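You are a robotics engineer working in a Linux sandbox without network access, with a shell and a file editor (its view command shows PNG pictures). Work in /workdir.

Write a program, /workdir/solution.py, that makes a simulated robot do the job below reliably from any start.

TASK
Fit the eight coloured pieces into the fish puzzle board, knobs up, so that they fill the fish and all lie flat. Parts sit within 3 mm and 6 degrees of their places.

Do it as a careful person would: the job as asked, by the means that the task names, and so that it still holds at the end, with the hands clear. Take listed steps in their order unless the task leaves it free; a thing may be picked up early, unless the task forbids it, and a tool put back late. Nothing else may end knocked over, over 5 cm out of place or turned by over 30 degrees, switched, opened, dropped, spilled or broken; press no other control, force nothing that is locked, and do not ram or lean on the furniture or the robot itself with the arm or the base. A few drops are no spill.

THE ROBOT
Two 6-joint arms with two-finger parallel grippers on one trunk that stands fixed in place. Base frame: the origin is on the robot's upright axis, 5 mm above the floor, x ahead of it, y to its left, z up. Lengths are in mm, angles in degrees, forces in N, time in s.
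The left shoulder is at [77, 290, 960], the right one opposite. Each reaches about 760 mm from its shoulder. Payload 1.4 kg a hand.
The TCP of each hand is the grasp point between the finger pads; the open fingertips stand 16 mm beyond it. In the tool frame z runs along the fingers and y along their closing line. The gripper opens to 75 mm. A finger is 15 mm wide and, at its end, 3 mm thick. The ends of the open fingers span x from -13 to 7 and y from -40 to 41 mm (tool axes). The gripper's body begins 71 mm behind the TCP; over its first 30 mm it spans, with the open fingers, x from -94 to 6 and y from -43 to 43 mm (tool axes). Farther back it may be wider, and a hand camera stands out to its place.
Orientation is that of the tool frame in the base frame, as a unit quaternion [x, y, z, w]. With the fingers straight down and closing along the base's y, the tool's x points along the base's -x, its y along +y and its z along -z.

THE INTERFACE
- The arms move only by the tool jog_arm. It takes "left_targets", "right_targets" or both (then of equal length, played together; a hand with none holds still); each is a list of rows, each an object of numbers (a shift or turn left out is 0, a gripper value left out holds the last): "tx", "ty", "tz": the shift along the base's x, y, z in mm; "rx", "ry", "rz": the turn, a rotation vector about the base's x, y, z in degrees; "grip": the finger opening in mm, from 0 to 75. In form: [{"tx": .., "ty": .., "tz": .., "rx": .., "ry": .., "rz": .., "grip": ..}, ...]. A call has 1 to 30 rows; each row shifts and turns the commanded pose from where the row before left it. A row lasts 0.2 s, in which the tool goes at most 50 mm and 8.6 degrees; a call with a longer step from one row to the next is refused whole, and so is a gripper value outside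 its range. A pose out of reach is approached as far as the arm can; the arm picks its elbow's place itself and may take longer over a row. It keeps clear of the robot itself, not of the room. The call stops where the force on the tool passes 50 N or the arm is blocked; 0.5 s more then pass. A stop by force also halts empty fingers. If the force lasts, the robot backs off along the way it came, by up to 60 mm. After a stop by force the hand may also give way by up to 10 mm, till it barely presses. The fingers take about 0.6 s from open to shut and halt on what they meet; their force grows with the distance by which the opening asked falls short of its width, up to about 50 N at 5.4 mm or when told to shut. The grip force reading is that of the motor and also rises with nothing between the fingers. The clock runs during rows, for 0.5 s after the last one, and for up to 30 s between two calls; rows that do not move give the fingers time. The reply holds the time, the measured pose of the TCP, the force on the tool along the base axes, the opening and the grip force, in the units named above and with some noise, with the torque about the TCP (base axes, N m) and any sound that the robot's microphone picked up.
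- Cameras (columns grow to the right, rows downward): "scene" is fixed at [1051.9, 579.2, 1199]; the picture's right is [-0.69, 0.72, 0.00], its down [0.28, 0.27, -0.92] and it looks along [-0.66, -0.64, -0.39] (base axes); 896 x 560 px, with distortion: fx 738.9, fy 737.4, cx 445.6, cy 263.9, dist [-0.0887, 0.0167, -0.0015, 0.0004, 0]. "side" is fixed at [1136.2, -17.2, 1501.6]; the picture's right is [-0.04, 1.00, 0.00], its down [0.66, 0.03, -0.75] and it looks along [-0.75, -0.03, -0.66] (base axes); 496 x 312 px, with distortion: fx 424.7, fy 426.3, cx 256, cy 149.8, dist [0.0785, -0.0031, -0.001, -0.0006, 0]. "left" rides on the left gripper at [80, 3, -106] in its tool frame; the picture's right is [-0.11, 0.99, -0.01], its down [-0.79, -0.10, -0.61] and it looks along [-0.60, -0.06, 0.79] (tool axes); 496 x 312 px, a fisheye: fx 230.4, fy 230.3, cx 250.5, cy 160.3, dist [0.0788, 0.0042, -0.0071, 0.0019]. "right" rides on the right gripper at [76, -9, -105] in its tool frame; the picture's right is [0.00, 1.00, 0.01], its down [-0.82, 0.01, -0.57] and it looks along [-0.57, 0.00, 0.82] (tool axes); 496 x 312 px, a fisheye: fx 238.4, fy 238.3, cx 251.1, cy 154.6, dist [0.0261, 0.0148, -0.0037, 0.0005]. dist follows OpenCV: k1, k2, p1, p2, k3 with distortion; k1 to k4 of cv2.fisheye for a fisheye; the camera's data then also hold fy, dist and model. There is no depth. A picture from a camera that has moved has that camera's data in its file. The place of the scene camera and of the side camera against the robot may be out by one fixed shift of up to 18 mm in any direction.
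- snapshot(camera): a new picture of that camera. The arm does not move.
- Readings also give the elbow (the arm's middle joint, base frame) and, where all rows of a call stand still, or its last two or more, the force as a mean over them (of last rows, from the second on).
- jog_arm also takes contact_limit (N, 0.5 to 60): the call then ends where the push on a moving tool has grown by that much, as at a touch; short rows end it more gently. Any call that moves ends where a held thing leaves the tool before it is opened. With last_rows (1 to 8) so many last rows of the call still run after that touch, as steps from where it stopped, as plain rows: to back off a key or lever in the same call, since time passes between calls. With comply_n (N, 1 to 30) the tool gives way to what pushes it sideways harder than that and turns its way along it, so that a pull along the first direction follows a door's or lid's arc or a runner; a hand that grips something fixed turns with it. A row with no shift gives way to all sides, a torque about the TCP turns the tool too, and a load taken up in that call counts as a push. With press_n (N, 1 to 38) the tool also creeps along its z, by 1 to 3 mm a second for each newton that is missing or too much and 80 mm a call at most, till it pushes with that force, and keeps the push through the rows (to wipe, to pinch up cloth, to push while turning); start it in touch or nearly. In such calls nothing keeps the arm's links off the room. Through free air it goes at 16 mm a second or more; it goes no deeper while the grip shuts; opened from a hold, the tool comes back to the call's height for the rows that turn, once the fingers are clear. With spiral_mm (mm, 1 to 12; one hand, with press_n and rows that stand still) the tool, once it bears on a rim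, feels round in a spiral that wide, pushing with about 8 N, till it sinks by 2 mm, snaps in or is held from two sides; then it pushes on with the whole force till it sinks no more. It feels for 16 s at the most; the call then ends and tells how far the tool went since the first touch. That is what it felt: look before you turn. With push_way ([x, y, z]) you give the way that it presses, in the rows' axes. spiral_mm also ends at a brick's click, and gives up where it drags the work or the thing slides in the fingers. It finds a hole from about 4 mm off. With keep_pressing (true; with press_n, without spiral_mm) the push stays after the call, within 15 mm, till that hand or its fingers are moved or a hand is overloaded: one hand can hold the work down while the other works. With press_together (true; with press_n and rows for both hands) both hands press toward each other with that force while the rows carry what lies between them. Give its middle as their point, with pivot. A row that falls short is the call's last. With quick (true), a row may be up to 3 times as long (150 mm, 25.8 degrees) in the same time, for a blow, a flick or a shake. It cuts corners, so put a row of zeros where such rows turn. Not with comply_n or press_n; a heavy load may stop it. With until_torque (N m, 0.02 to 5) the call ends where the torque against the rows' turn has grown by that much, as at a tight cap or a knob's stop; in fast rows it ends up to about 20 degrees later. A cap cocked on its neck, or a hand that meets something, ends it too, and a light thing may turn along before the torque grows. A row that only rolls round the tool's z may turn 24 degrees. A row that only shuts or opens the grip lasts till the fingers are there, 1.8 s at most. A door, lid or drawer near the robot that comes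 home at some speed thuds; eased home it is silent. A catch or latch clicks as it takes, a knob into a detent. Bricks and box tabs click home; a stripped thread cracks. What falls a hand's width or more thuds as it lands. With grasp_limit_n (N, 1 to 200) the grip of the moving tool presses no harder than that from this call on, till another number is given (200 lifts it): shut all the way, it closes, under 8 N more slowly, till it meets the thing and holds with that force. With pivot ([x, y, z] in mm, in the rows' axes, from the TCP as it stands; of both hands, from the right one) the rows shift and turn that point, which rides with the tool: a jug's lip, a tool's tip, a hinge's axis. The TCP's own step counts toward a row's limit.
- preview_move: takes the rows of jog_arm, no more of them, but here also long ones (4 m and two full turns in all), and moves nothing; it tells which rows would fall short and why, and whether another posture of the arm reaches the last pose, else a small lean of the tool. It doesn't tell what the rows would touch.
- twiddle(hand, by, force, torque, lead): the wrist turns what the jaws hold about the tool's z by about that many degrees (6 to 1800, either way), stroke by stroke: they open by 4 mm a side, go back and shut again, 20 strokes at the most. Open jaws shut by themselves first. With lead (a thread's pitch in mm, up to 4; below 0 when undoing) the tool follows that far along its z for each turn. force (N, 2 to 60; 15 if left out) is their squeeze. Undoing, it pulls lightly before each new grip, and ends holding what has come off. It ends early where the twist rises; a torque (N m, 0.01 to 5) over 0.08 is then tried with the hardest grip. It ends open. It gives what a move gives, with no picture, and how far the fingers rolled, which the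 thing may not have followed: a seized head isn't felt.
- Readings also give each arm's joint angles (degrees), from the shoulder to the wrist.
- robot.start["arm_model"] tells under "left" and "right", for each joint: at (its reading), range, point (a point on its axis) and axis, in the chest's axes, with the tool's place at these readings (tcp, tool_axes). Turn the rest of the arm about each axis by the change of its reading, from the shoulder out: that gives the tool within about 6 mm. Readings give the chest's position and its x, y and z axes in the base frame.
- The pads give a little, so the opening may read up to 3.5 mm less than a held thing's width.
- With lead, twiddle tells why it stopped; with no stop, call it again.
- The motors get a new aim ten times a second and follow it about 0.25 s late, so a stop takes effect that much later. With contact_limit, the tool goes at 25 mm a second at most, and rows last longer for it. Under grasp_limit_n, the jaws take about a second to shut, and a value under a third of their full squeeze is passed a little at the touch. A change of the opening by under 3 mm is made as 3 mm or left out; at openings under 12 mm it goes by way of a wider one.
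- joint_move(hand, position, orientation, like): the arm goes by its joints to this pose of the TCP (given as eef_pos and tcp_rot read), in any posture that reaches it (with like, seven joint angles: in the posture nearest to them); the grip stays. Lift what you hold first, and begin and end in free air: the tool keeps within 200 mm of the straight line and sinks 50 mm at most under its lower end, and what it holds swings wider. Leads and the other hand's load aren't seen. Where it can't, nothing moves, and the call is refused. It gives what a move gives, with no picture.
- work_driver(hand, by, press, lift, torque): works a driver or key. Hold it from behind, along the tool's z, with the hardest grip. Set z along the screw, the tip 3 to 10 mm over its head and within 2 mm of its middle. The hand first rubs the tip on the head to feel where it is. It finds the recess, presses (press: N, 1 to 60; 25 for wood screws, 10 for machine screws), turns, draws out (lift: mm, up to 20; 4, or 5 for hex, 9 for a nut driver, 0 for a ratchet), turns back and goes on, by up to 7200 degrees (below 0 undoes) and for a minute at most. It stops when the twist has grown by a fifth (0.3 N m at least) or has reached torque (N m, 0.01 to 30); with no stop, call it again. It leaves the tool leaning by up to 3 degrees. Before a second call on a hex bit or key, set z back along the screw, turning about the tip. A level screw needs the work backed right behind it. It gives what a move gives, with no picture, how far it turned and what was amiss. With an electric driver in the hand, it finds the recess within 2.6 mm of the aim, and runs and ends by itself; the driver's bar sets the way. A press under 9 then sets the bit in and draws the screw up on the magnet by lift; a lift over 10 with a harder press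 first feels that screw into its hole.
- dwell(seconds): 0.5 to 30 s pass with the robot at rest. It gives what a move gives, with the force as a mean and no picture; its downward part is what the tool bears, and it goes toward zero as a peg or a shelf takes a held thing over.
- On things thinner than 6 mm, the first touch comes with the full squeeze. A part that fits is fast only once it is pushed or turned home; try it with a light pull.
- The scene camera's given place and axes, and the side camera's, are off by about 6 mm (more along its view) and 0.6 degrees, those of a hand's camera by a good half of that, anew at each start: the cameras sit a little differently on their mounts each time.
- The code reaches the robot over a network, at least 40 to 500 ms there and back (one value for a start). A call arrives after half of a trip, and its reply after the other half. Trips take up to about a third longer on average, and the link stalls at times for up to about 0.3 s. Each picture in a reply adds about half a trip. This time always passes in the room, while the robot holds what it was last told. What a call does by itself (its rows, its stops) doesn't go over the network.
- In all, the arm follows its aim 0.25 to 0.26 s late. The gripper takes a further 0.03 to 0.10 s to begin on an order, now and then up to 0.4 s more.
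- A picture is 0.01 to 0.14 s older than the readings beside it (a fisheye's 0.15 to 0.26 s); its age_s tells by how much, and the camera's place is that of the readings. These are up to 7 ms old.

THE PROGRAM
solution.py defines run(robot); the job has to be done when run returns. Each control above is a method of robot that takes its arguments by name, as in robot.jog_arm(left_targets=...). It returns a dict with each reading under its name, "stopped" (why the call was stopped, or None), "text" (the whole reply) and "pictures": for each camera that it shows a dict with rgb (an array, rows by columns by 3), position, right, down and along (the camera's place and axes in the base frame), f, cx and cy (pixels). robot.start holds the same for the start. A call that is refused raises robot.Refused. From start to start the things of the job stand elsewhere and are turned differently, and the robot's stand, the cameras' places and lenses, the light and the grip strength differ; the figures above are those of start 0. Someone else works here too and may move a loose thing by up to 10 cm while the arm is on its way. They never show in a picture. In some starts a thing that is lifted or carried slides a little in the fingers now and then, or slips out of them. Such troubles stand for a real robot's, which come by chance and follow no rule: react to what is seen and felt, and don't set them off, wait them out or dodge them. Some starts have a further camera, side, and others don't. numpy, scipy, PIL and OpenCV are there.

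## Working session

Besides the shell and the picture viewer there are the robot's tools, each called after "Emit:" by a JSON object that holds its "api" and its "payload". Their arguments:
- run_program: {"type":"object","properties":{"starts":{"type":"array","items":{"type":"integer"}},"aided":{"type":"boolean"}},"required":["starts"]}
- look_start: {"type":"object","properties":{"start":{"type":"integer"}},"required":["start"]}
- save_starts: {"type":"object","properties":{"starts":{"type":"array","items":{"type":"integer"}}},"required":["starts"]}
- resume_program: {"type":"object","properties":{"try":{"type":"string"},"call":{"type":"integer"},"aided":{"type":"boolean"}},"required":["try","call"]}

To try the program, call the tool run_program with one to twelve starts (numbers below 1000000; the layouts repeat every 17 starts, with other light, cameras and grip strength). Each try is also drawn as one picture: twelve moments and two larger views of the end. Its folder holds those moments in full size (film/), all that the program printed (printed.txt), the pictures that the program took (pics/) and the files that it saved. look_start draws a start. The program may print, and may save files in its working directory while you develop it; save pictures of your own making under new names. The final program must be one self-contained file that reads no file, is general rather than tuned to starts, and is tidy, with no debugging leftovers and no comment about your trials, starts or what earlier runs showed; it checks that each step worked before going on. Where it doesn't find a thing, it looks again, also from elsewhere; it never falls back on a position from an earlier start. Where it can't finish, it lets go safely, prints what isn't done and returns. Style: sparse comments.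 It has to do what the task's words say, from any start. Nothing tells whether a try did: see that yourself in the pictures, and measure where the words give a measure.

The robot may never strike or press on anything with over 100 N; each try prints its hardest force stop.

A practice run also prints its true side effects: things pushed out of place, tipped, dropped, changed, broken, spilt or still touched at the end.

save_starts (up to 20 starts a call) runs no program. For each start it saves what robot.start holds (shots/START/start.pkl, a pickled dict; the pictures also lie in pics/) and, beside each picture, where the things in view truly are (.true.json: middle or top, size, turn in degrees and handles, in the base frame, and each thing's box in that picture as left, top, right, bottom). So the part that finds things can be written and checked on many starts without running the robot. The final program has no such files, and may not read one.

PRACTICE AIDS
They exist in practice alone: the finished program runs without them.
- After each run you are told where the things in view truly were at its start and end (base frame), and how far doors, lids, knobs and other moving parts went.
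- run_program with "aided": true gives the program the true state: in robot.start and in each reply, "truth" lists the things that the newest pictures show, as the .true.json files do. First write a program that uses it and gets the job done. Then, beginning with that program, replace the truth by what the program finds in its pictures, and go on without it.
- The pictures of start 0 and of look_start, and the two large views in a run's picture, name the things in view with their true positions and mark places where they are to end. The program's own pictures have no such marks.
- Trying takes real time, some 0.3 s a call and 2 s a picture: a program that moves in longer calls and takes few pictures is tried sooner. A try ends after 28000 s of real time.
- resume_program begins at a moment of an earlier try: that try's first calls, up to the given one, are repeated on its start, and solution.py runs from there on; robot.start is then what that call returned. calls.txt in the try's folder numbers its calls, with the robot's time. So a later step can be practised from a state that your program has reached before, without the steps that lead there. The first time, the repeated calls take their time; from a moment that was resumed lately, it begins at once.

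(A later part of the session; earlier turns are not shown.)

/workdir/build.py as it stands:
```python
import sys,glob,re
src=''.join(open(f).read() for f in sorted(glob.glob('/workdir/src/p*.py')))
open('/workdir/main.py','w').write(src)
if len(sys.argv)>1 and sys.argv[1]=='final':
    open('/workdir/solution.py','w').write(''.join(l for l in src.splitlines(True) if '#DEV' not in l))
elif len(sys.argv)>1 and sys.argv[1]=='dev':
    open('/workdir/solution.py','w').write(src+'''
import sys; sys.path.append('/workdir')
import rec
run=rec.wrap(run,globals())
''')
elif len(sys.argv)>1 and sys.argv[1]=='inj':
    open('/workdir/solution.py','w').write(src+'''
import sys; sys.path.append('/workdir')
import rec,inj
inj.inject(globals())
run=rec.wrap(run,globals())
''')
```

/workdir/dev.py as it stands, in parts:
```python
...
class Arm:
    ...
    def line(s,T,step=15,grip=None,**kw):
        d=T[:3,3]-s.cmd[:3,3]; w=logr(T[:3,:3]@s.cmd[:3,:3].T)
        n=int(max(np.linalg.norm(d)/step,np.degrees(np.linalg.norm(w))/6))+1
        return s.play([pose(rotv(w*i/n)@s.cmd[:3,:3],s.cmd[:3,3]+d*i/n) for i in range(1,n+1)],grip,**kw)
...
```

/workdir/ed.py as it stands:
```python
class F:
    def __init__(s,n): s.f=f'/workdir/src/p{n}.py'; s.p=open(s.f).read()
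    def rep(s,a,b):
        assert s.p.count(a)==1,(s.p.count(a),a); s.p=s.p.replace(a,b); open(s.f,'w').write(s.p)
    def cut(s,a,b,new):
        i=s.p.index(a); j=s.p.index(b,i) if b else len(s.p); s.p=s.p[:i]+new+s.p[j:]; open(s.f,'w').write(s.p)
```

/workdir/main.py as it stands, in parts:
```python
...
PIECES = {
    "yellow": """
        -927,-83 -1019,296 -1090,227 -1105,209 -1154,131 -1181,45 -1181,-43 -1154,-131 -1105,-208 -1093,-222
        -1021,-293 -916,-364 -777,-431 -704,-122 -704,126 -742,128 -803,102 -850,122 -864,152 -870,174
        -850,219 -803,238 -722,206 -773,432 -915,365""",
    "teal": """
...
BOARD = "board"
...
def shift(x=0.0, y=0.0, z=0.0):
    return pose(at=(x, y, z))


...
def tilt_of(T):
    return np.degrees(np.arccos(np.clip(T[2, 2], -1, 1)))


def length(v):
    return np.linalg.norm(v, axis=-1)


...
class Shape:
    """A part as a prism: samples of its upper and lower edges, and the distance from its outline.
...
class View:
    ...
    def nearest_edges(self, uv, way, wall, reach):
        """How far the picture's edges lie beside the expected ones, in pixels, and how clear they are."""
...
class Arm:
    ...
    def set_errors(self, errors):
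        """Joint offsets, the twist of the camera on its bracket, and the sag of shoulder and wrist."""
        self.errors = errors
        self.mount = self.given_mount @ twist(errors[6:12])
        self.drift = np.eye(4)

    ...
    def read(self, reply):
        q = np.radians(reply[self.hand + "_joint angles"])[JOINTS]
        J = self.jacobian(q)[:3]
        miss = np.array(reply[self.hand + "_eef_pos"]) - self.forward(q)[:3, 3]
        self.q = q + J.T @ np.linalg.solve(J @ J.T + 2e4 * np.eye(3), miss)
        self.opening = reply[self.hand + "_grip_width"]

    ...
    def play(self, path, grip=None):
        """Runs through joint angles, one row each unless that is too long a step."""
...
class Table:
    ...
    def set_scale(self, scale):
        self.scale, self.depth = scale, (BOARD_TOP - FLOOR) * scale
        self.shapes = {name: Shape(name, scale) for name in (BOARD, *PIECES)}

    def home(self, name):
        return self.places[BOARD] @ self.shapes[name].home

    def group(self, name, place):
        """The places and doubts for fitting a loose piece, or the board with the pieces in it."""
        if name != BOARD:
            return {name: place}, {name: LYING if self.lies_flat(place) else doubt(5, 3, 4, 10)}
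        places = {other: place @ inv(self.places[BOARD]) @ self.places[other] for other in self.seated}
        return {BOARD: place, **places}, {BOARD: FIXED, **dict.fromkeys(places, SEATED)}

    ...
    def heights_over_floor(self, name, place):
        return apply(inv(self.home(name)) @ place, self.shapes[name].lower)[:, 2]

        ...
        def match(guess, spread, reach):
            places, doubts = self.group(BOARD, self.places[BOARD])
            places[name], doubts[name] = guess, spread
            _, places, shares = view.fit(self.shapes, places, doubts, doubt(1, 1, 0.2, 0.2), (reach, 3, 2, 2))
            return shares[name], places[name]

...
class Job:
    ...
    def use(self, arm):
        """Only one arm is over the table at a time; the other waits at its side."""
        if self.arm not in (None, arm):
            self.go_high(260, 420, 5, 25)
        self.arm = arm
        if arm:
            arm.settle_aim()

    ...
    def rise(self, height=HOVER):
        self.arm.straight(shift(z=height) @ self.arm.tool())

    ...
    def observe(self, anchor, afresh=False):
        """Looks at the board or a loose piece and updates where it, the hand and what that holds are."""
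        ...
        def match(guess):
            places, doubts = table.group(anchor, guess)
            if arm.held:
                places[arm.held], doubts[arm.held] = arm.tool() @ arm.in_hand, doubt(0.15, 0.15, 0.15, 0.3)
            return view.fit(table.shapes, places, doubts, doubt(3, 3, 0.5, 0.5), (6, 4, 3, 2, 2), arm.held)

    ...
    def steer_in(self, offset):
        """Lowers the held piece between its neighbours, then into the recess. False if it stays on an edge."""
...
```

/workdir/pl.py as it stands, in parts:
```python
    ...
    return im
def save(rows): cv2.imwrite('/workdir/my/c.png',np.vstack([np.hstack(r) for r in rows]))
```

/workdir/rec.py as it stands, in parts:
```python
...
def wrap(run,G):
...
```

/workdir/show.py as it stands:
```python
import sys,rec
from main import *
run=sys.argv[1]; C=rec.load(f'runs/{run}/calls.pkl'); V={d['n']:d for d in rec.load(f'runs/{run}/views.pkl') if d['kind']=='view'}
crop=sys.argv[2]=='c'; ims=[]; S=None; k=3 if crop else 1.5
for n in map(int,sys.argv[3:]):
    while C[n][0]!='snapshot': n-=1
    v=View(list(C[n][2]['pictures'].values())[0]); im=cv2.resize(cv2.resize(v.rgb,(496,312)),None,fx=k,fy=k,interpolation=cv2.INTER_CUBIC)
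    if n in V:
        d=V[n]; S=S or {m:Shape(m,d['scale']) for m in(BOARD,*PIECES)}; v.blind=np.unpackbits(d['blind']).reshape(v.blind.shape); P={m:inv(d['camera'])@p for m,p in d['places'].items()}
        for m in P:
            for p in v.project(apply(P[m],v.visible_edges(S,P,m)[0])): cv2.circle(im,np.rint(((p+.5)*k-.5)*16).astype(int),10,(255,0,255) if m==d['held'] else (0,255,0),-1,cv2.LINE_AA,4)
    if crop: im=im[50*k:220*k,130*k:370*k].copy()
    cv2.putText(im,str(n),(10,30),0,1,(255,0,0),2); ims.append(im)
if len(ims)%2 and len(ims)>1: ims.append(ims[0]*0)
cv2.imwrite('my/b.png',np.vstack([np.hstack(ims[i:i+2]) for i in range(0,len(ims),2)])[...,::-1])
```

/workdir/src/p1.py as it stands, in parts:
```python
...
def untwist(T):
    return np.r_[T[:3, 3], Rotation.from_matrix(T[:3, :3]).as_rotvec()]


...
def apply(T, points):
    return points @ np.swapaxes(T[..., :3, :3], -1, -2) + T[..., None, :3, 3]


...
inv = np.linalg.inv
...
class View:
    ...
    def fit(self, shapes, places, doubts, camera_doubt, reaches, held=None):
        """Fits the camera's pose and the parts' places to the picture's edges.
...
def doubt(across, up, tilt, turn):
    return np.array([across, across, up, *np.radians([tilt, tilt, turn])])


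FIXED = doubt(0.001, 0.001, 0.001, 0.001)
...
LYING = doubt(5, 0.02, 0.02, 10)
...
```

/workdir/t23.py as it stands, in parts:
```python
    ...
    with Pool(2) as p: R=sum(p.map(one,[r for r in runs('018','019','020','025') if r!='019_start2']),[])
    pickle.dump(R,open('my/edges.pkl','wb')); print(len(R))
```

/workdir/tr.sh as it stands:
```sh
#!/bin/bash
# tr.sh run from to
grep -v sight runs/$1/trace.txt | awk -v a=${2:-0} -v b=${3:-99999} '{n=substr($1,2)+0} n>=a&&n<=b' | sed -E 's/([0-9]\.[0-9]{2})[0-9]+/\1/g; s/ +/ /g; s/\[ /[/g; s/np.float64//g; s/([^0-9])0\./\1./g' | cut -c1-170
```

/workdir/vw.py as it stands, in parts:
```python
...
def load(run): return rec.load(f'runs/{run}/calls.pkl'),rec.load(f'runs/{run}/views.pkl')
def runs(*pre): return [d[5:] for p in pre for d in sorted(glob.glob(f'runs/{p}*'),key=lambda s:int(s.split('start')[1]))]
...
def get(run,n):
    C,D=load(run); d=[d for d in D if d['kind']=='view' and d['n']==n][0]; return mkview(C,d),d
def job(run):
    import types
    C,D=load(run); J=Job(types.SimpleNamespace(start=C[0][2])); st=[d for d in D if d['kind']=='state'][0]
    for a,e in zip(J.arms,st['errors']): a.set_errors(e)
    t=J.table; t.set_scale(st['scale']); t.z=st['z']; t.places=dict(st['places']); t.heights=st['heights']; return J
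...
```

```bash
cd /workdir && cat > e3.py <<'E'
from ed import F
f=F(1)
f.rep('''"""A part's edge samples that show, their directions and their weights; places are in the camera's frame."""''',
'''"""A part's edge samples that show, their directions, and the width of a wall too narrow to tell from them.

        Places are in the camera's frame.
        """''')
f.rep("np.tile(np.where((side > 0.3) & (side < 3.2), 0.4, 1), 2)[keep]","np.tile(side * (side > 0) * (side <= 3.2), 2)[keep]")
f.rep("def nearest_edges(self, uv, way, reach):","def nearest_edges(self, uv, way, wall, reach):")
f.rep("across = uv[:, None] + normal[:, None] * steps[:, None]","across = uv[:, None] + normal[:, None] * (steps + wall[:, None] / 2)[..., None]")
f.rep("# Blur moves an edge towards its darker side.","# Blur moves an edge towards its darker side, a narrow wall towards its brighter side.")
f.rep("return offset - 0.2 * contrast, peak","return offset - 0.2 * contrast + wall * np.clip(2 * contrast, -0.25, 0.35), peak")
f.rep("own, along, weight = edges[name]","own, along, wall = edges[name]")
f.rep("density = weight * np.minimum(length(way), 1.5) / 1.5","density = np.minimum(length(way) / 1.5, 1) / (1 + 1.5 * wall**2)")
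f.rep("self.nearest_edges(uv, way, reach)","self.nearest_edges(uv, way, wall, reach)")
E
python e3.py; python build.py; cat > t25.py <<'E'
import pickle
from main import *
R=pickle.load(open('my/edges.pkl','rb')); ims=[]
for n in PIECES:
    im=np.full((400,400,3),255,np.uint8); ref=Shape(n,1.); k=3.2 if ref.radius>45 else 4.5; acc={}; cache={}
    c=(ref.corners.max(0)+ref.corners.min(0))/2
    for r in R:
        if r[2]!=n or r[3]: continue
        if r[6] not in cache:
            s=Shape(n,r[6]); cache[r[6]]=np.array([length(ref.upper-p/r[6]).argmin() for p in s.upper])
        mp=cache[r[6]]; X=r[5]; X=X[(X[:,0]<len(mp))&((X[:,1]<0)|(X[:,1]>3.2))&(X[:,3]>1.5)&(abs(X[:,4])>.8)]
        for i,o in zip(mp[X[:,0].astype(int)],X[:,2]/X[:,4]): acc.setdefault(i,[]).append(o)
    P=lambda p:tuple(np.rint(((p[:2]-c)*[k,-k]+200)*16).astype(int))
    md=[]
    for i,o in acc.items():
        p=ref.upper[i]; out=np.array([ref.along[i,1],-ref.along[i,0],0]); m=np.median(o); md.append(m)
        cv2.line(im,P(p),P(p+out*m*20),(0,0,255),1,cv2.LINE_AA,4); cv2.circle(im,P(p),16,(0,0,0),-1,cv2.LINE_AA,4)
    cv2.putText(im,'%s rms %.2f'%(n,np.std(md)),(5,20),0,.6,(0,0,0),1); ims.append(im)
cv2.imwrite('my/c.png',np.vstack([np.hstack(ims[:4]),np.hstack(ims[4:])]))
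E
python t25.py
```

```text
(no output)
```

View /workdir/my/c.png

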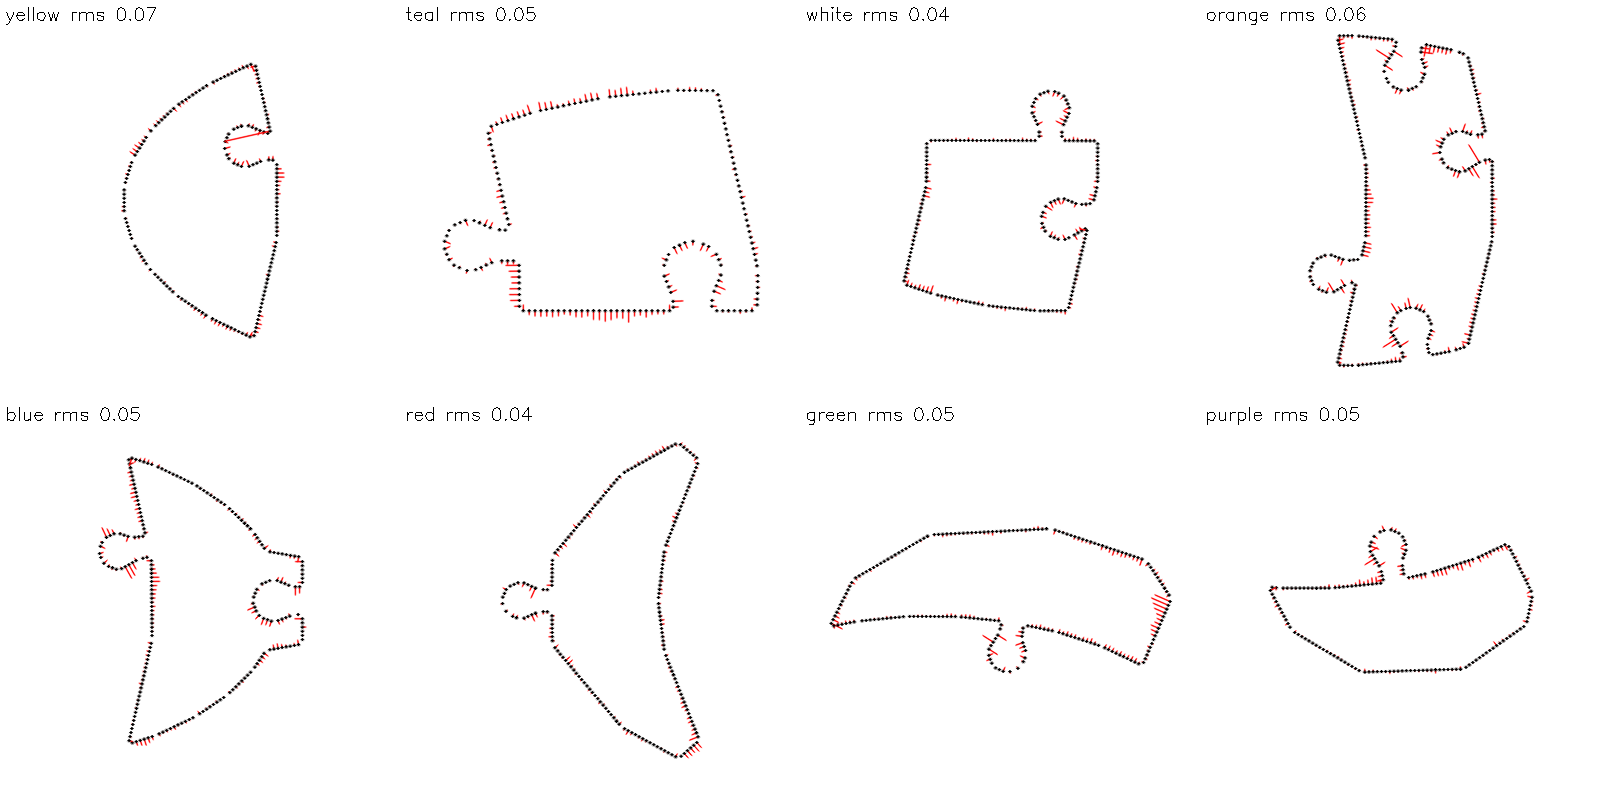

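```bash
cd /workdir && cat > t26.py <<'E'
from vw import *
np.set_printoptions(suppress=True,precision=2,linewidth=200)
run='025_start12'; J=job(run); t=J.table; S=t.shapes; name='teal'
for n in 124,126,128:
    v,d=get(run,n); cam,P,sh=v.fit(S,d['places'],{name:LYING},doubt(3,3,.5,.5),(6,4,3,2,2)); print(n,d['shares'],sh,untwist(inv(inv(v.pose)@d['places'][name])@inv(cam)@P[name])*[1,1,1,57,57,57], (inv(d['tool'])@d['places'][name])[:3,3])
for n in 134,136,150,180,250,330,400,500:
    try: v,d=get(run,n)
    except IndexError: v,d=get(run,n+1)
    db={m:FIXED for m in d['places']}; db[name]=doubt(4,4,.3,3)
    cam,P,sh=v.fit(S,d['places'],db,doubt(3,3,.5,.5),(6,4,3,2,2,2),name)
    t.places=d['places']; a=t.heights_over_floor(name,t.places[name]).mean(); t.places=P
    print(n,'%.1f -> %.1f'%(a,t.heights_over_floor(name,P[name]).mean()),S[name].top,d['shares'][name],sh[name],(inv(d['tool'])@d['places'][name])[:3,3], d['tool'][2,3]-t.z)
E
python t26.py; ./tr.sh 025_start12 200 225 | cut -c1-110;  ./tr.sh 025_start12 275 300 | cut -c1-110
```

```text
124 {'teal': np.float64(0.8373200355747007)} {'teal': np.float64(0.8248735438943555)} [-0.18  0.1   0.    0.06  0.05  0.14] [-7.69  4.15 69.09]
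126 {'teal': np.float64(0.8427045572474988)} {'teal': np.float64(0.8652225715960421)} [-0.51 -0.26 -0.72  0.01 -0.05  0.47] [ 1.06  0.62 33.73]
128 {'teal': np.float64(0.8131744404800997)} {'teal': np.float64(0.8574270908813447)} [-0.53 -0.34 -0.85  0.11 -0.03  0.42] [-2.48  0.05 28.92]
134 37.8 -> 35.0 9.798304353742132 0.7737562186000432 0.9136147742358972 [-0.44 -1.47 26.27] 78.4007673664961
136 16.0 -> 13.4 9.798304353742132 0.7414083955759208 0.8366300483330679 [-0.46 -1.47 26.21] 56.549391557140325
150 15.8 -> 13.2 9.798304353742132 0.7404462714130264 0.8601114524341792 [-0.45 -1.48 26.12] 56.285370055163185
180 16.4 -> 13.4 9.798304353742132 0.7513411231559732 0.8395868072759141 [-0.38 -1.54 26.03] 56.65992377148564
250 15.6 -> 12.2 9.798304353742132 0.7664406038185679 0.8001074532143434 [-0.67 -1.47 25.88] 55.75847463061325
330 14.8 -> 11.2 9.798304353742132 0.7644216288107908 0.85914466001046 [-0.96 -1.41 25.97] 55.11241522146611
400 13.8 -> 10.7 9.798304353742132 0.7496112823417688 0.8049252370557977 [-1.63 -1.34 26.07] 54.34929281093787
500 12.9 -> 9.9 9.798304353742132 0.7564583323172325 0.8298094560557306 [-2.18 -1.21 26.44] 53.95895318200087
[200] ins [-2.37 .74 -16.26 .97 -1.11 .12] gap -1.91 clear 5.9 sh .96 .76 0 0
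[202] ins [-2.47 .77 -16.37 1.05 -1.19 .14] gap -2.02 clear 5.9 sh .95 .78 0 0
[204] ins [-2.03 1.07 -16.37 1.18 -1.33 .02] gap -1.66 clear 5.8 sh .96 .78 0 0
[206] ins [-2.05 1.09 -16.39 1.2 -1.35 .05] gap -1.70 clear 5.8 sh .96 .80 0 0
[210] held teal .76 0 [-.08 -.1 .06 -.02 -.03 -.15] 10.5
[210] ins [.63 2.84 -15.86 .71 -.48 . ] gap -1.36 clear 5.7 sh .96 .76 0 0
[212] ins [.54 2.76 -15.83 .69 -.42 -.09] gap -1.28 clear 5.7 sh .95 .77 0 0
[214] ins [.51 2.71 -15.82 .69 -.42 -.12] gap -1.24 clear 5.7 sh .95 .76 0 0
[216] ins [.58 2.75 -15.82 .62 -.37 .09] gap -1.22 clear 5.7 sh .96 .75 0 0
[218] ins [.5 2.69 -15.78 .6 -.38 .05] gap -1.13 clear 5.7 sh .95 .76 0 0
[220] ins [.46 2.64 -15.77 .57 -.38 .07] gap -1.07 clear 5.7 sh .96 .75 0 0
[222] ins [.43 2.62 -15.75 .57 -.37 .08] gap -1.03 clear 5.6 sh .96 .76 0 0
[224] ins [.4 2.6 -15.76 .57 -.35 .05] gap -1.00 clear 5.7 sh .96 .75 0 0
[276] ins [-.87 2.11 -15.24 .42 -.23 .09] gap -.81 clear 5.2 sh .96 .77 0 0
[278] ins [-.9 2.09 -15.22 .4 -.24 .11] gap -.85 clear 5.2 sh .96 .77 0 0
[280] ins [-.93 2.06 -15.21 .4 -.26 .06] gap -.85 clear 5.2 sh .96 .76 0 0
[284] held teal .78 0 [-.04 -.08 . -.01 -.01 .01] 10.5
[284] ins [.57 1.47 -15.04 .31 -.34 -.1 ] gap -.70 clear 5.0 sh .97 .77 0 0
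[286] ins [-.29 .87 -15.01 .21 -.13 -.14] gap .01 clear 5.1 sh .96 .77 0 0
[288] ins [-.58 .72 -14.98 .17 -.08 -.07] gap -.15 clear 5.1 sh .96 .75 0 0
[290] ins [-.59 .72 -14.97 .19 -.1 -.07] gap -.16 clear 5.1 sh .96 .75 0 0
[292] ins [-.62 .75 -14.97 .19 -.12 -.03] gap -.21 clear 5.1 sh .96 .75 0 0
[294] ins [-.66 .73 -14.95 .2 -.13 . ] gap -.26 clear 5.0 sh .96 .76 0 0
[296] ins [-.69 .73 -14.93 .23 -.13 .03] gap -.30 clear 5.0 sh .96 .76 0 0
[298] ins [-.74 .75 -14.92 .22 -.15 -.01] gap -.33 clear 5.0 sh .96 .78 0 0
[300] ins [-.77 .76 -14.92 .26 -.2 .02] gap -.37 clear 5.0 sh .96 .76 0 0
```

```bash
cd /workdir && cat > t27.py <<'E'
from vw import *
np.set_printoptions(suppress=True,precision=1,linewidth=200)
run='025_start12'; J=job(run); t=J.table; S=t.shapes
for n in 136,180,210,250,330,400,500:
    try: v,d=get(run,n)
    except IndexError: v,d=get(run,n+1)
    print(n,apply(inv(d['tool'])@d['places']['yellow'],np.array([[0,0,S['yellow'].knob_top]])), 'tips over teal top',apply(inv(d['places']['teal'])@d['tool'],np.array([[5.5,0,16],[-9,0,16],[-13,0,16]]))[:,2]-S['teal'].top, 'cam',(d['camera'][:3,3]-[0,0,t.z]),'body',apply(d['tool'],np.array([[-94,0,-71.]]))-[0,0,t.z])
print(load(run)[0][137][2]['clock'])
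E
python t27.py; ls runs/025_start12/film
```

```text
136 [[-48.4   0.4   4.9]] tips over teal top [ 1.5 -1.6 -2.4] cam [ 608.4 -124.5  182.1] body [[471.  -15.1 106.4]]
180 [[-49.4   0.4   4.8]] tips over teal top [ 1.3 -1.8 -2.7] cam [ 609.3 -122.5  181.9] body [[468.1 -18.  106.4]]
210 [[-48.6  -3.4   3.8]] tips over teal top [ 1.2 -2.  -2.9] cam [ 602.7 -118.9  182.2] body [[458.4 -20.1 104.8]]
250 [[-49.   -2.3   3.3]] tips over teal top [ 1.2 -2.  -2.8] cam [ 603.9 -124.   182.2] body [[463.9 -19.6 104.2]]
330 [[-49.3  -1.4   2.5]] tips over teal top [ 1.4 -1.9 -2.8] cam [ 604.2 -126.3  181.9] body [[464.8 -21.5 103.3]]
400 [[-50.   -1.    1.2]] tips over teal top [ 1.6 -1.7 -2.6] cam [ 603.1 -127.2  181.9] body [[465.2 -21.6 101.7]]
500 [[-48.6  -1.1   1.1]] tips over teal top [ 2.1 -1.3 -2.2] cam [ 601.2 -129.   181.7] body [[464.6 -22.  101.3]]
254.3
00_0s.png
01_37s.png
02_80s.png
03_142s.png
04_207s.png
05_287s.png
06_356s.png
07_489s.png
08_669s.png
09_833s.png
10_975s.png
11_1107s.png
```

```bash
cd /workdir && python - <<'E'
import cv2,numpy as np
a=[cv2.imread(f'runs/025_start12/film/{n}.png') for n in('05_287s','06_356s')]; print(a[0].shape)
h,w=a[0].shape[:2]
cv2.imwrite('my/c.png',np.hstack([cv2.resize(i[int(h*.2):,int(w*.1):int(w*.65)],(800,730),interpolation=cv2.INTER_CUBIC) for i in a]))
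E
```

```text
(400, 640, 3)
```

View /workdir/my/c.png

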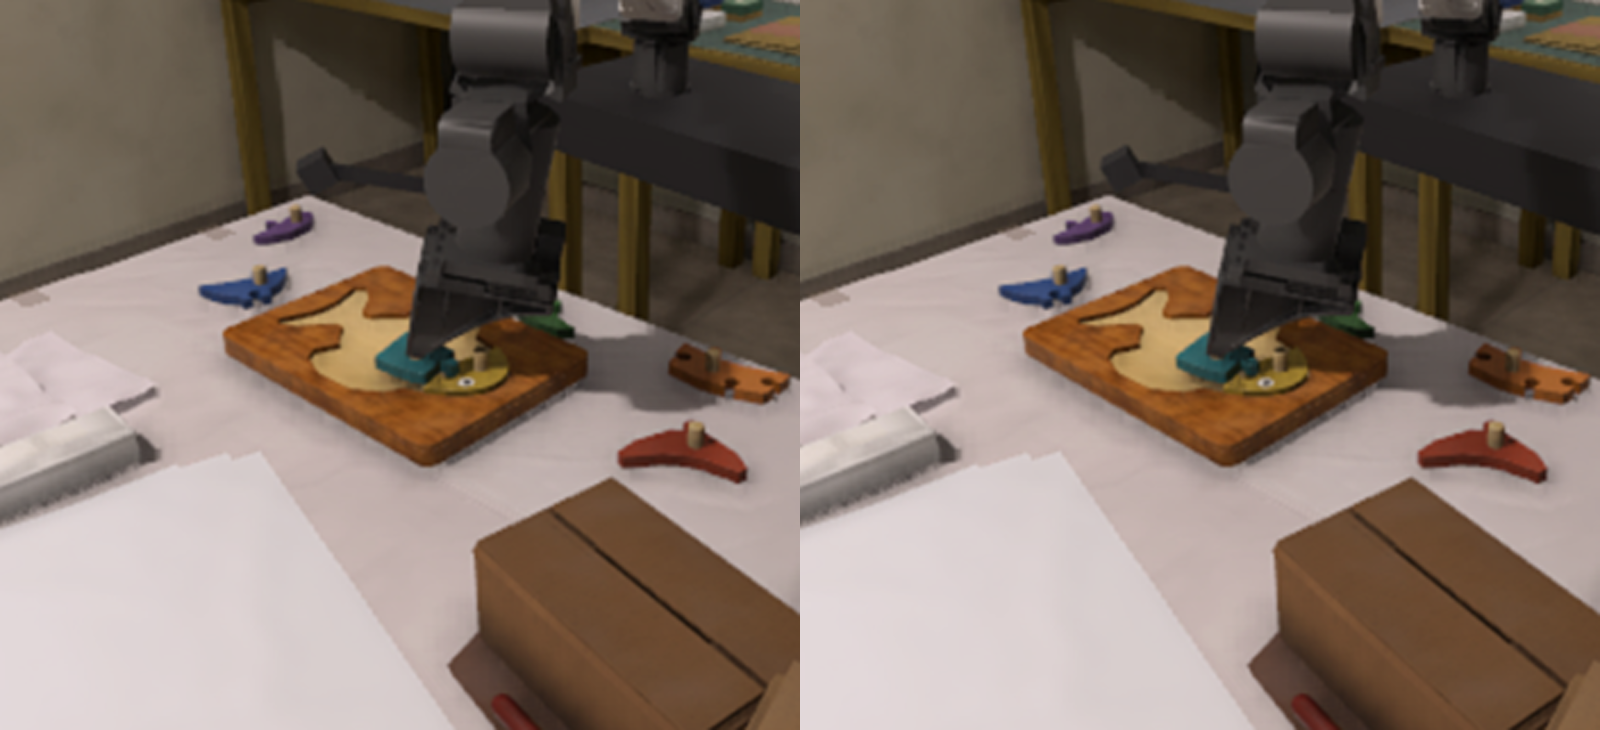

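```bash
cd /workdir && cat > t28.py <<'E'
from vw import *
import sys
np.set_printoptions(suppress=True,precision=2,linewidth=200)
run=sys.argv[1]; J=job(run); t=J.table; S=t.shapes
for n in map(int,sys.argv[2:]):
    try: v,d=get(run,n)
    except IndexError: v,d=get(run,n+1)
    name=d['held'] or list(d['places'])[0]
    db={m:FIXED for m in d['places']}; db[name]=doubt(3,3,4,3)
    cam,P,sh=v.fit(S,d['places'],db,FIXED,(5,4,3,2,2,2,2),name)
    print(n,name,round(d['shares'][name],2),round(sh[name],2),untwist(inv(d['places'][name])@P[name])*[1,1,1,57,57,57])
E
python t28.py 025_start12 124 126 128 134 136 150 250 400 500; ./tr.sh 025_start5 358 410 | cut -c1-110; python t28.py 025_start5 368 380 400 450 500 560
```

```text
124 teal 0.84 0.88 [-0.18  0.17  0.09  1.53  0.67 -0.22]
126 teal 0.84 0.85 [-0.52 -0.3  -0.78 -0.27 -0.2   0.56]
128 teal 0.81 0.89 [-0.51 -0.21 -0.6   0.52 -0.22  0.51]
134 teal 0.77 0.91 [-0.69 -2.07 -2.94 -1.05 -0.18  1.17]
136 teal 0.74 0.85 [-0.61 -1.75 -2.54 -0.3  -0.61  1.12]
150 teal 0.74 0.85 [-0.57 -1.65 -2.63  0.07 -0.74  1.  ]
250 teal 0.77 0.83 [-0.82 -2.22 -3.45 -0.73  0.19  1.29]
400 teal 0.75 0.84 [-0.88 -2.16 -3.09 -1.58  0.92  1.03]
500 teal 0.76 0.84 [-0.76 -2.   -3.02 -1.55  0.34  1.07]
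[362] pick [-1.49 3.67 -5.62 .28 .59 .12] .98 2.61
[364] pick [.92 -.07 1.18 -.94 .01 .03] .95 1.39
[366] held red .97 0 [-.1 -.03 .06 .02 -.03 -.13] 11.2
[369] held red .85 0 [-.15 -.03 .05 -.07 -.1 -.11] 11.2
[369] posture [47.94 55.47 64.32 49.62 107.82 56.81]
[371] held red .87 0 [-.01 -.12 . -.14 .1 .17] 11.2
[371] ins [-2.91 -.42 -17.07 -.13 .19 -.34] gap -2.09 clear 6.5 sh .90 .88 0 0
[373] ins [.85 -1.65 -11.07 -.53 -.73 .39] gap -.88 clear .3 sh .85 .94 0 0
[375] ins [.83 -.64 -11.02 -.29 -.65 .07] gap -.10 clear .3 sh .84 .94 0 0
[377] ins [.63 -.49 -11.16 -.27 -.51 -.13] gap -.01 clear .5 sh .89 .93 0 1
[379] ins [-.68 .6 -11.18 -.14 -.15 -.02] gap -.04 clear .7 sh .83 .95 0 2
[381] ins [.38 -.65 -11.09 -.4 -.33 -.16] gap -.06 clear .5 sh .83 .93 0 3
[383] ins [.09 .41 -11.21 -.17 -.33 .29] gap .10 clear .7 sh .87 .93 0 0
[385] ins [.26 -.14 -11.24 -.25 -.3 .05] gap .40 clear .7 sh .91 .94 0 0
[387] ins [-.98 .97 -11.23 -.08 .05 .11] gap -.51 clear .8 sh .83 .95 1 0
[389] ins [-.86 .76 -11.18 -.13 .04 -.01] gap -.26 clear .7 sh .87 .92 1 0
[391] ins [-.08 -.18 -11.22 -.31 -.17 -.1 ] gap .23 clear .7 sh .90 .95 1 0
[393] ins [-1.62 1.4 -11.08 -.03 .25 -.21] gap -1.12 clear .5 sh .85 .95 2 0
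[395] ins [-.86 .6 -10.97 -.2 .15 -.33] gap -.11 clear .4 sh .86 .94 2 0
[397] ins [-.69 .26 -11.06 -.23 .14 -.38] gap .09 clear .5 sh .88 .93 2 0
[399] ins [-.48 .03 -11.04 -.29 .08 -.11] gap .19 clear .4 sh .88 .94 2 0
[401] ins [-2.07 1.32 -10.91 -.12 .49 -.09] gap -1.49 clear .2 sh .83 .92 3 0
[403] ins [-2.11 1.48 -10.85 -.13 .46 .08] gap -1.65 clear .1 sh .82 .95 3 1
[405] ins [-2.23 1.6 -10.77 -.18 .45 .16] gap -1.85 clear .0 sh .83 .94 3 2
[407] ins [-1.84 1.59 -10.89 -.17 .37 -.02] gap -1.47 clear .2 sh .85 .95 3 3
[409] ins [-.41 1.57 -10.92 -.15 -.02 .02] gap -.82 clear .5 sh .82 .92 3 0
368 red 0.86 0.84 [-0.6  -0.12 -0.54 -0.37  0.07  0.24]
380 red 0.93 0.94 [-0.72 -0.36 -0.53 -0.68  0.44  0.6 ]
400 red 0.92 0.95 [-0.55 -0.14 -0.51 -0.42  0.08  0.29]
450 red 0.95 0.95 [-0.15 -0.06 -0.13 -0.15  0.05  0.12]
500 red 0.93 0.94 [-0.3  -0.1  -0.19 -0.11  0.24  0.08]
560 red 0.95 0.95 [ 0.01  0.01  0.02  0.09  0.01 -0.08]
```

```bash
cd /workdir && ./tr.sh 025_start5 411 600 | awk '{ if ($0 ~ /gap \./ || $0 !~ /ins/ || NR>88) print }' | cut -c1-110; python show.py 025_start5 c 385 387 500 586
```

```text
[415] ins [.26 .01 -10.97 -.52 -.07 -.13] gap .34 clear .3 sh .86 .92 3 0
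[420] held red .91 0 [-.07 . -.03 -.04 .12 -.13] 11.2
[424] ins [-.22 -.13 -11.03 -.23 .7 -.27] gap .06 clear .1 sh .86 .93 0 1
[426] ins [.33 .31 -10.97 -.25 .6 .08] gap .10 clear .1 sh .84 .94 0 2
[428] ins [.05 .16 -10.97 -.39 .65 .05] gap .32 clear .0 sh .85 .95 0 0
[430] ins [.13 .18 -10.73 -.43 .67 .09] gap .26 clear -.3 sh .87 .93 1 0
[434] ins [-.4 .58 -10.71 -.38 .75 -.04] gap .07 clear -.3 sh .88 .93 2 1
[436] ins [-.37 .53 -10.76 -.38 .73 -.03] gap .11 clear -.2 sh .88 .95 2 2
[438] ins [-. .25 -10.7 -.51 .75 .03] gap .30 clear -.4 sh .86 .93 2 0
[458] ins [-.51 .26 -10.57 -.38 .86 .1 ] gap .01 clear -.5 sh .85 .95 0 0
[473] held red .92 0 [-.1 .11 -.1 .11 -.06 -.15] 11.2
[473] ins [.78 .2 -15.31 .21 .09 -.41] gap .20 clear 4.7 sh .88 .94 0 0
[477] ins [.3 .34 -12.66 -.01 .16 .08] gap .08 clear 2.2 sh .84 .91 0 0
[479] ins [.04 -.03 -12.61 -.08 .21 .04] gap .26 clear 2.1 sh .86 .93 0 0
[485] ins [-.2 .2 -12.05 -.11 .31 .01] gap .36 clear 1.4 sh .82 .91 0 0
[489] ins [.13 -.01 -12.1 -.18 .21 -. ] gap .25 clear 1.5 sh .88 .92 0 0
[491] ins [-.3 .26 -11.12 -.18 .29 -.02] gap .26 clear .5 sh .87 .91 0 0
[495] ins [-.12 .13 -10.76 -.27 .36 .03] gap .40 clear .0 sh .85 .91 1 0
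[497] ins [.03 -.06 -10.61 -.28 .33 -.09] gap .16 clear -.1 sh .88 .90 2 0
[519] ins [-1.35 .74 -10.28 -.31 1. -.16] gap .04 clear -.8 sh .88 .91 3 2
[521] ins [-.81 .69 -10.34 -.3 .88 .08] gap .04 clear -.7 sh .84 .93 3 0
[523] ins [-.72 .58 -10.32 -.29 .86 .17] gap .11 clear -.7 sh .85 .94 3 1
[525] ins [-.7 .67 -10.33 -.22 .87 -.02] gap .10 clear -.7 sh .86 .93 3 2
[527] ins [-.6 .6 -10.36 -.23 .87 .03] gap .10 clear -.6 sh .85 .93 3 3
[531] ins [.35 -.29 -10.36 -.51 .7 .07] gap .02 clear -.7 sh .87 .93 3 0
[546] held red .93 0 [-.05 .04 -.08 .05 .01 -.16] 11.2
[558] ins [.02 .13 -12.84 -.49 .8 .16] gap .12 clear 1.7 sh .84 .96 0 0
[560] ins [-.41 .23 -12.61 -.46 .89 -. ] gap .23 clear 1.5 sh .87 .95 0 0
[564] ins [.1 .06 -12.58 -.55 .75 .22] gap .16 clear 1.5 sh .84 .96 0 0
[568] ins [-.64 .46 -12.16 -.43 .94 .07] gap .13 clear 1.0 sh .83 .95 0 0
[572] ins [-.21 .08 -12.15 -.52 .86 .11] gap .23 clear 1.0 sh .82 .96 0 0
[578] ins [.28 -.03 -9.76 -.79 1.2 .18] gap .18 clear -1.7 sh .89 .95 0 0
[584] ins [-.28 -.07 -7.12 -.88 1.55 .06] gap .51 clear .4 sh .91 .92 0 0
[586] ins [-.13 .2 -6.49 -.9 1.59 .03] gap .58 clear -.3 sh .94 .91 1 0
[588] ins [-.11 .14 -6.45 -.94 1.72 -.01] gap .62 clear -.4 sh .93 .91 2 0
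[590] in [-.17 -.62 -2.27 -1.15 1.71 -.02]
[592] in [.24 -.19 -2.2 -1.07 1.63 -.05]
[596] seat red .95 [.18 .21 -. ] .97 [.14 .22 -.31 .08 -.53 -.13] -.00
[596] PLAN green .25 right lean 7.01e-15 None
```

View /workdir/my/b.png

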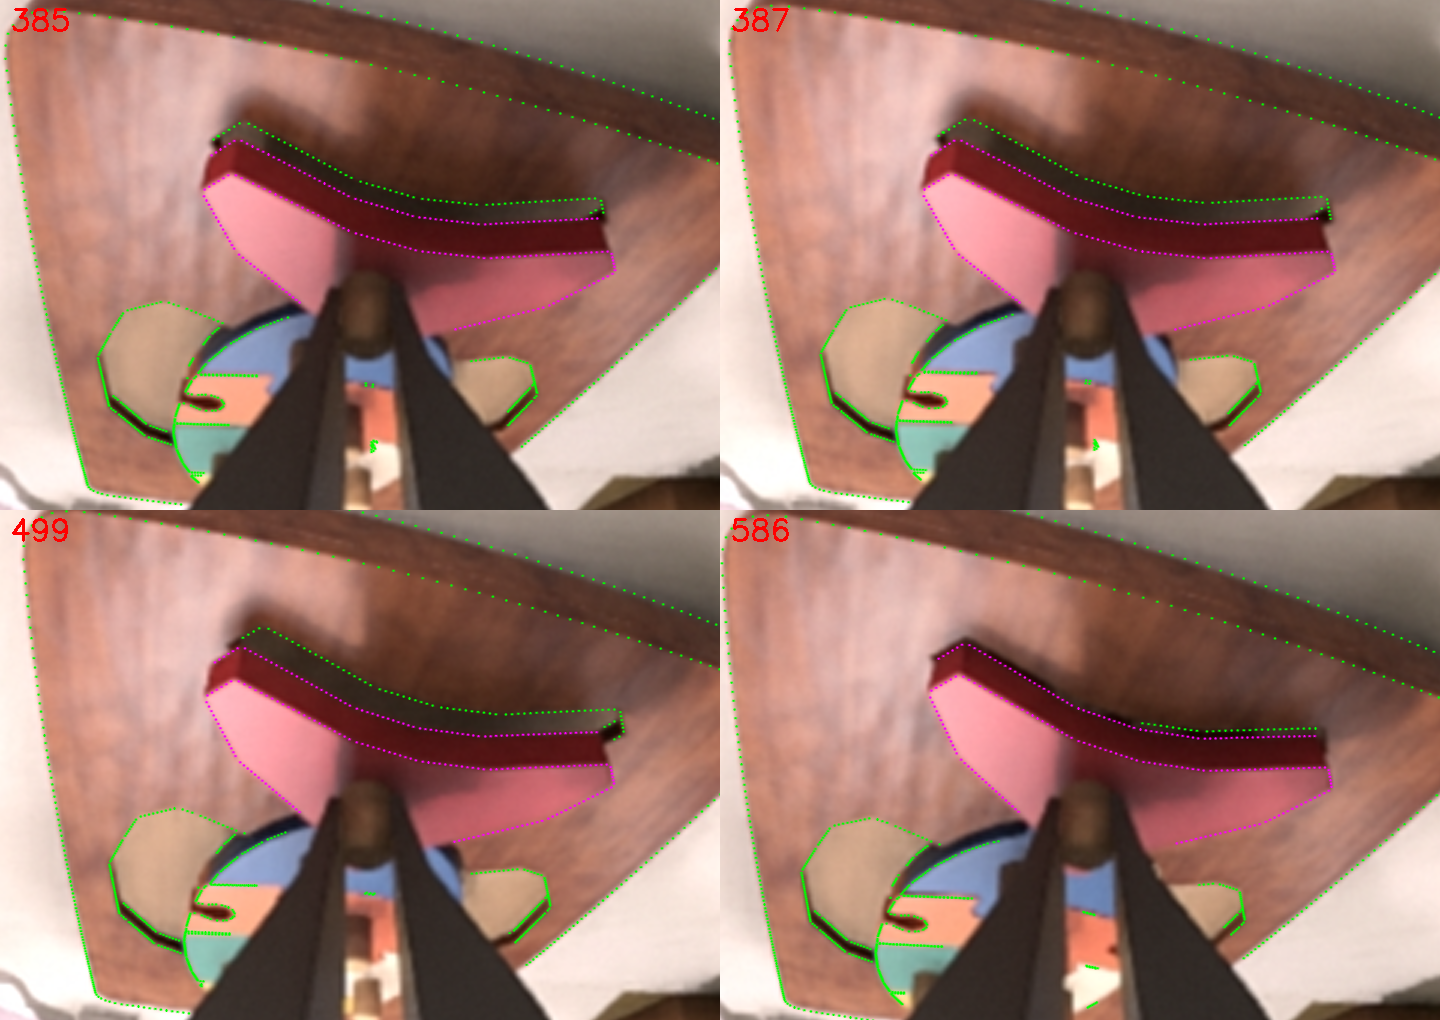

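```bash
cd /workdir; cat > t29.py <<'E'
from vw import *
import re,sys
np.set_printoptions(suppress=True,precision=2,linewidth=200)
W=[];P=[];picks=[]
for run in runs(*sys.argv[1:]):
    if run in('019_start2','020_start28'): continue
    C,D=load(run); L={}; lp=None
    for l in open(f'runs/{run}/trace.txt'):
        m=re.match(r'\[(\d+)\] (ins|in|pick) \[(.*?)\](?: gap (\S+) clear (\S+))?',l)
        if m:
            e=np.array(m.group(3).split(),float)
            if m.group(2)=='pick': lp=e
            else: L[int(m.group(1))]=(e,float(m.group(4) or 9),float(m.group(5) or -9))
        elif ' held ' in l and lp is not None: picks.append(lp[2]); lp=None
    nd={d['n']:d for d in D if d['kind']=='nudge'}
    for n in L:
        if n+2 in L and C[n+1][0]=='jog_arm':
            k=len(list(C[n+1][1].values())[0]); dz=L[n+2][0][2]-L[n][0][2]
            if k==12: W.append((dz,length(L[n+2][0][:2]-L[n][0][:2]),L[n][0][2]<-8))
            elif n+1 in nd and nd[n+1]['wanted'][1]>0 and L[n][2]<1 and L[n][1]<9: P.append((dz,length(L[n+2][0][:2]-L[n][0][:2]),L[n][0][2]<-8))
for k,X in ('wiggle',np.array(W)),('press',np.array(P)):
    for u in 0,1:
        x=X[X[:,2]==u]; print(k,'upper' if u else 'lower',len(x),'sank>1.2',np.mean(x[:,0]>1.2).round(2),'lateral',np.percentile(x[:,1],[20,50,80]))
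print(np.percentile(picks,[0,10,50,75,90,95,99,100]),len(picks))
E
python t29.py 019 020 025
```

```text
wiggle lower 12 sank>1.2 0.33 lateral [0.08 0.5  0.75]
wiggle upper 26 sank>1.2 0.12 lateral [0.15 0.41 1.59]
press lower 195 sank>1.2 0.67 lateral [0.26 0.65 1.21]
press upper 191 sank>1.2 0.5 lateral [0.28 0.76 1.43]
[-1.83 -1.04  0.27  0.8   1.35  1.85  2.85  3.76] 176
```

```bash
cd /workdir && cat > t30.py <<'E'
import sys; sys.path.append('/workdir')
import rec,types,main,time
from main import *
RUN,N='025_start5',369
def restore(robot,run,n):
    C=rec.load(f'/workdir/runs/{run}/calls.pkl'); D=rec.load(f'/workdir/runs/{run}/views.pkl')
    robot.start=C[0][2]; J=Job(robot); st=[d for d in D if d['kind']=='state'][0]
    for a,e in zip(J.arms,st['errors']): a.set_errors(e)
    t=J.table; t.set_scale(st['scale']); t.z=st['z']; t.places=dict(st['places']); t.heights=st['heights']; t.lost=set()
    d=[d for d in D if d['kind']=='view' and d['n']==n][0]; t.places.update(d['places']); t.seated=[k for k in d['places'] if k not in(BOARD,d['held'])]
    a=J.arms[d['hand']=='right']; a.read(robot.dwell(seconds=.5)); J.use(a); a.held=d['held']; a.in_hand=inv(d['tool'])@d['places'][a.held]
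    return J
def go(robot):
    main.trace=G['trace']; main.keep=G['keep']
    J=restore(robot,RUN,N); a,t=J.arm,J.table; name=a.held; rng=np.random.default_rng(1)
    J.observe(BOARD,True)
    class Stop(Exception): pass
    nudge=a.nudge
    def n2(wanted,free=True,boost=1.,relief=0.):
        nudge(wanted,free,boost,relief)
        if not free and isinstance(boost,list): raise Stop
    a.nudge=n2
    def wig(bear,rows,dphi,lo,hi):
        c=a.q+[0,np.radians(bear),a.elbow_trim,0,0,0]; ph=np.arange(rows)*dphi
        circ=np.c_[np.zeros((rows,3)),np.cos(ph),1.2*np.sin(ph),1.2*np.sin(1.7*ph)]
        a.play([a.q,*(c+circ*np.radians(np.linspace(lo,hi,rows))[:,None]),a.q])
    V=[(1.7,10,1.3,.9,1.7),(1.7,27,1.,.6,1.8),(2.3,27,1.,.7,2.2),(3.,27,1.,.9,2.8)]
    t0=time.time()
    for k in range(48):
        if time.time()-t0>1500: break
        an=k//4*2.4; off=shift(1.2*np.cos(an),1.2*np.sin(an))
        try:
            try: r=J.steer_in(off)
            except Stop: r=None
            J.observe(BOARD); p0=inv(t.home(name))@t.places[name]; ih=a.in_hand
            if r is None and p0[2,3]>4:
                wig(*V[k%4]); f=robot.last[a.hand+'_force']; J.observe(BOARD,True); p1=inv(t.home(name))@t.places[name]
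                print(k%4,p0[:3,3].round(1),p1[:3,3].round(1),'tilt %.1f'%tilt_of(inv(ih)@a.in_hand))
            J.rise(15)
        except Trouble as e: print(e); break
G={}
run=rec.wrap(go,G)
E
python build.py; cp t30.py solution.py
```

```text
(no output)
```

Emit:
{"api": "resume_program", "payload": {"try": "025_start5", "call": 369, "aided": true}}

```text
start 5: the program ran to its end; ended at 1597 s after 637 calls; force stops 0; side effects: fish tail is still touched; picture: runs/026_start5/film.png
truly, at the start (base frame, mm): fish puzzle board middle [497.0, -62.0, 761.0], turned 173.0 degrees; yellow puzzle piece middle [549.0, -408.0, 765.0], turned -1.0 degrees; teal puzzle piece middle [419.0, 135.0, 765.0], turned 21.0 degrees; white puzzle piece middle [550.0, 397.0, 765.0], turned -54.0 degrees; orange puzzle piece middle [379.0, -301.0, 765.0], turned -124.0 degrees; blue puzzle piece middle [448.0, -409.0, 765.0], turned -106.0 degrees; red puzzle piece middle [569.0, 87.0, 765.0], turned 106.0 degrees; green puzzle piece middle [530.0, -264.0, 765.0], turned 177.0 degrees; purple puzzle piece middle [426.0, 280.0, 765.0], turned 28.0 degrees; flat table carton first short flap middle [670.0, 175.0, 815.0], turned to -0.0 degrees (shut 0.0, open 110.0); flat table carton back long flap middle [665.0, 245.0, 819.0], turned to -0.0 degrees (shut 0.0, open 110.0)
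truly, at the end (base frame, mm): fish puzzle board middle [497.0, -61.0, 761.0], turned 173.0 degrees; yellow puzzle piece middle [590.0, -73.0, 781.0], turned 173.0 degrees; teal puzzle piece middle [545.0, -94.0, 781.0], turned 173.0 degrees; white puzzle piece middle [545.0, -51.0, 781.0], turned 173.0 degrees; orange puzzle piece middle [503.0, -63.0, 781.0], turned 173.0 degrees; blue puzzle piece middle [460.0, -58.0, 781.0], turned 173.0 degrees; red puzzle piece middle [410.0, -51.0, 798.0], turned 171.0 degrees; green puzzle piece middle [530.0, -264.0, 765.0], turned 177.0 degrees; purple puzzle piece middle [426.0, 280.0, 765.0], turned 28.0 degrees; flat table carton first short flap middle [670.0, 175.0, 815.0], turned to -0.0 degrees (shut 0.0, open 110.0); carving wrapped in paper middle [771.0, -197.0, 767.0], turned 170.0 degrees; flat table carton back long flap middle [665.0, 245.0, 819.0], turned to -0.0 degrees (shut 0.0, open 110.0); flat table carton middle [689.0, 239.0, 782.0], turned 74.0 degrees; flat table carton front long flap middle [712.0, 232.0, 819.0], turned to -0.0 degrees (shut 0.0, open 110.0); pale pink wrapping sheet middle [770.0, -314.0, 756.0], its own corners [[885.0, -392.0, 752.0], [886.0, -235.0, 763.0], [656.0, -236.0, 759.0], [654.0, -391.0, 756.0]], 100% lying open
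truly, parts that move: flat table carton first short flap turns from 0 (shut) to 110 (open) degrees: -0 at the start, -0 to -0 on the way, -0 at the end; flat table carton back long flap turns from 0 (shut) to 110 (open) degrees: -0 at the start, -0 to -0 on the way, -0 at the end; flat table carton front long flap turns from 0 (shut) to 110 (open) degrees: -0 at the start, -0 to -0 on the way, -0 at the end; flat table carton second short flap turns from 0 (shut) to 110 (open) degrees: -0 at the start, -0 to -0 on the way, -0 at the end; tall table carton back long flap turns from 0 (shut) to 110 (open) degrees: -0 at the start, -0 to -0 on the way, -0 at the end; tall table carton first short flap turns from 0 (shut) to 110 (open) degrees: -0 at the start, -0 to -0 on the way, -0 at the end; tall table carton second short flap turns from 0 (shut) to 110 (open) degrees: -0 at the start, -0 to -0 on the way, -0 at the end; tall table carton front long flap turns from 0 (shut) to 110 (open) degrees: -0 at the start, -0 to -0 on the way, -0 at the end
0 [-2.2  3.  11.6] [-4.4  4.4 11.2] tilt 0.2
1 [-0.9  2.2 11. ] [-1.3  0.7 10.8] tilt 0.1
2 [-0.6  1.9 10.7] [-6.3  3.5 10.5] tilt 0.0
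0 [-0.1  1.5 10.6] [-2.2  2.8 10.4] tilt 0.1
1 [ 0.4  1.8 10.4] [-1.4  3.3 10.3] tilt 0.2
2 [-0.2  1.5 10.6] [-2.4  1.8 10.2] tilt 0.1
3 [-1.2  0.6 10.3] [ 0.2 -0.5 -0.3] tilt 0.3
1 [-1.3  4.1 10.2] [-1.7  3.4 10. ] tilt 0.1
2 [-1.8  3.1 10.8] [-2.8  2.6  9.9] tilt 0.3
3 [-0.6  2.   9.9] [-5.8  3.9  9.6] tilt 0.1
0 [-2.6  1.1 10.2] [-2.6  1.2 10.2] tilt 0.1
1 [-3.   1.  11.6] [ 1.  -2.3  7. ] tilt 0.1
2 [-1.7  0.5 10.7] [-5.3  1.8  9.8] tilt 0.1
3 [-2.   0.8 10.8] [-3.8  1.5  9.9] tilt 0.2
0 [-0.1  1.8 10.1] [-0.5  2.4  9.6] tilt 0.1
1 [-1.2  2.6 11.2] [-1.2  0.9  9.7] tilt 0.1
2 [-0.3  2.3 10.1] [-3.   2.7  9.5] tilt 0.1
3 [-1.3  2.2  9.7] [-2.9  2.7  9.6] tilt 0.2
0 [-3.1  2.1  9.6] [-4.7  3.3  9.5] tilt 0.1
1 [-2.1  1.3  9.8] [-3.3  1.8  9.6] tilt 0.1
2 [-2.7  1.9  9.6] [-2.3  1.1  9.6] tilt 0.1
3 [-2.8  1.8  9.9] [-4.3  2.7  9.2] tilt 0.3
0 [-1.3  0.4  9.5] [-0.6 -0.6  7.4] tilt 0.2
1 [-0.8  0.8 11.1] [0.  1.5 9.9] tilt 0.1
2 [-1.8  1.1 11.4] [-2.5  1.7  9.6] tilt 0.2
3 [-1.  -0.6  9.1] [-0.1 -1.3 -0.9] tilt 0.4
1 [-1.3  3.8  9.8] [-2.5  4.8  9.3] tilt 0.2
2 [-1.7  3.1  9.5] [-2.6  4.2  9.4] tilt 0.1
3 [-0.9  2.8  9.4] [-2.2  3.4  9.3] tilt 0.1
0 [-2.8  0.6 10. ] [-0.8 -0.9  5.5] tilt 0.2
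1 [-2.6  1.8 10.7] [-3.2  1.7  9.7] tilt 0.0
2 [-2.7  0.9 11. ] [-3.2  1.8  9.2] tilt 0.1
calls 637 clock 1596.5 real 1516 cpu 44
```

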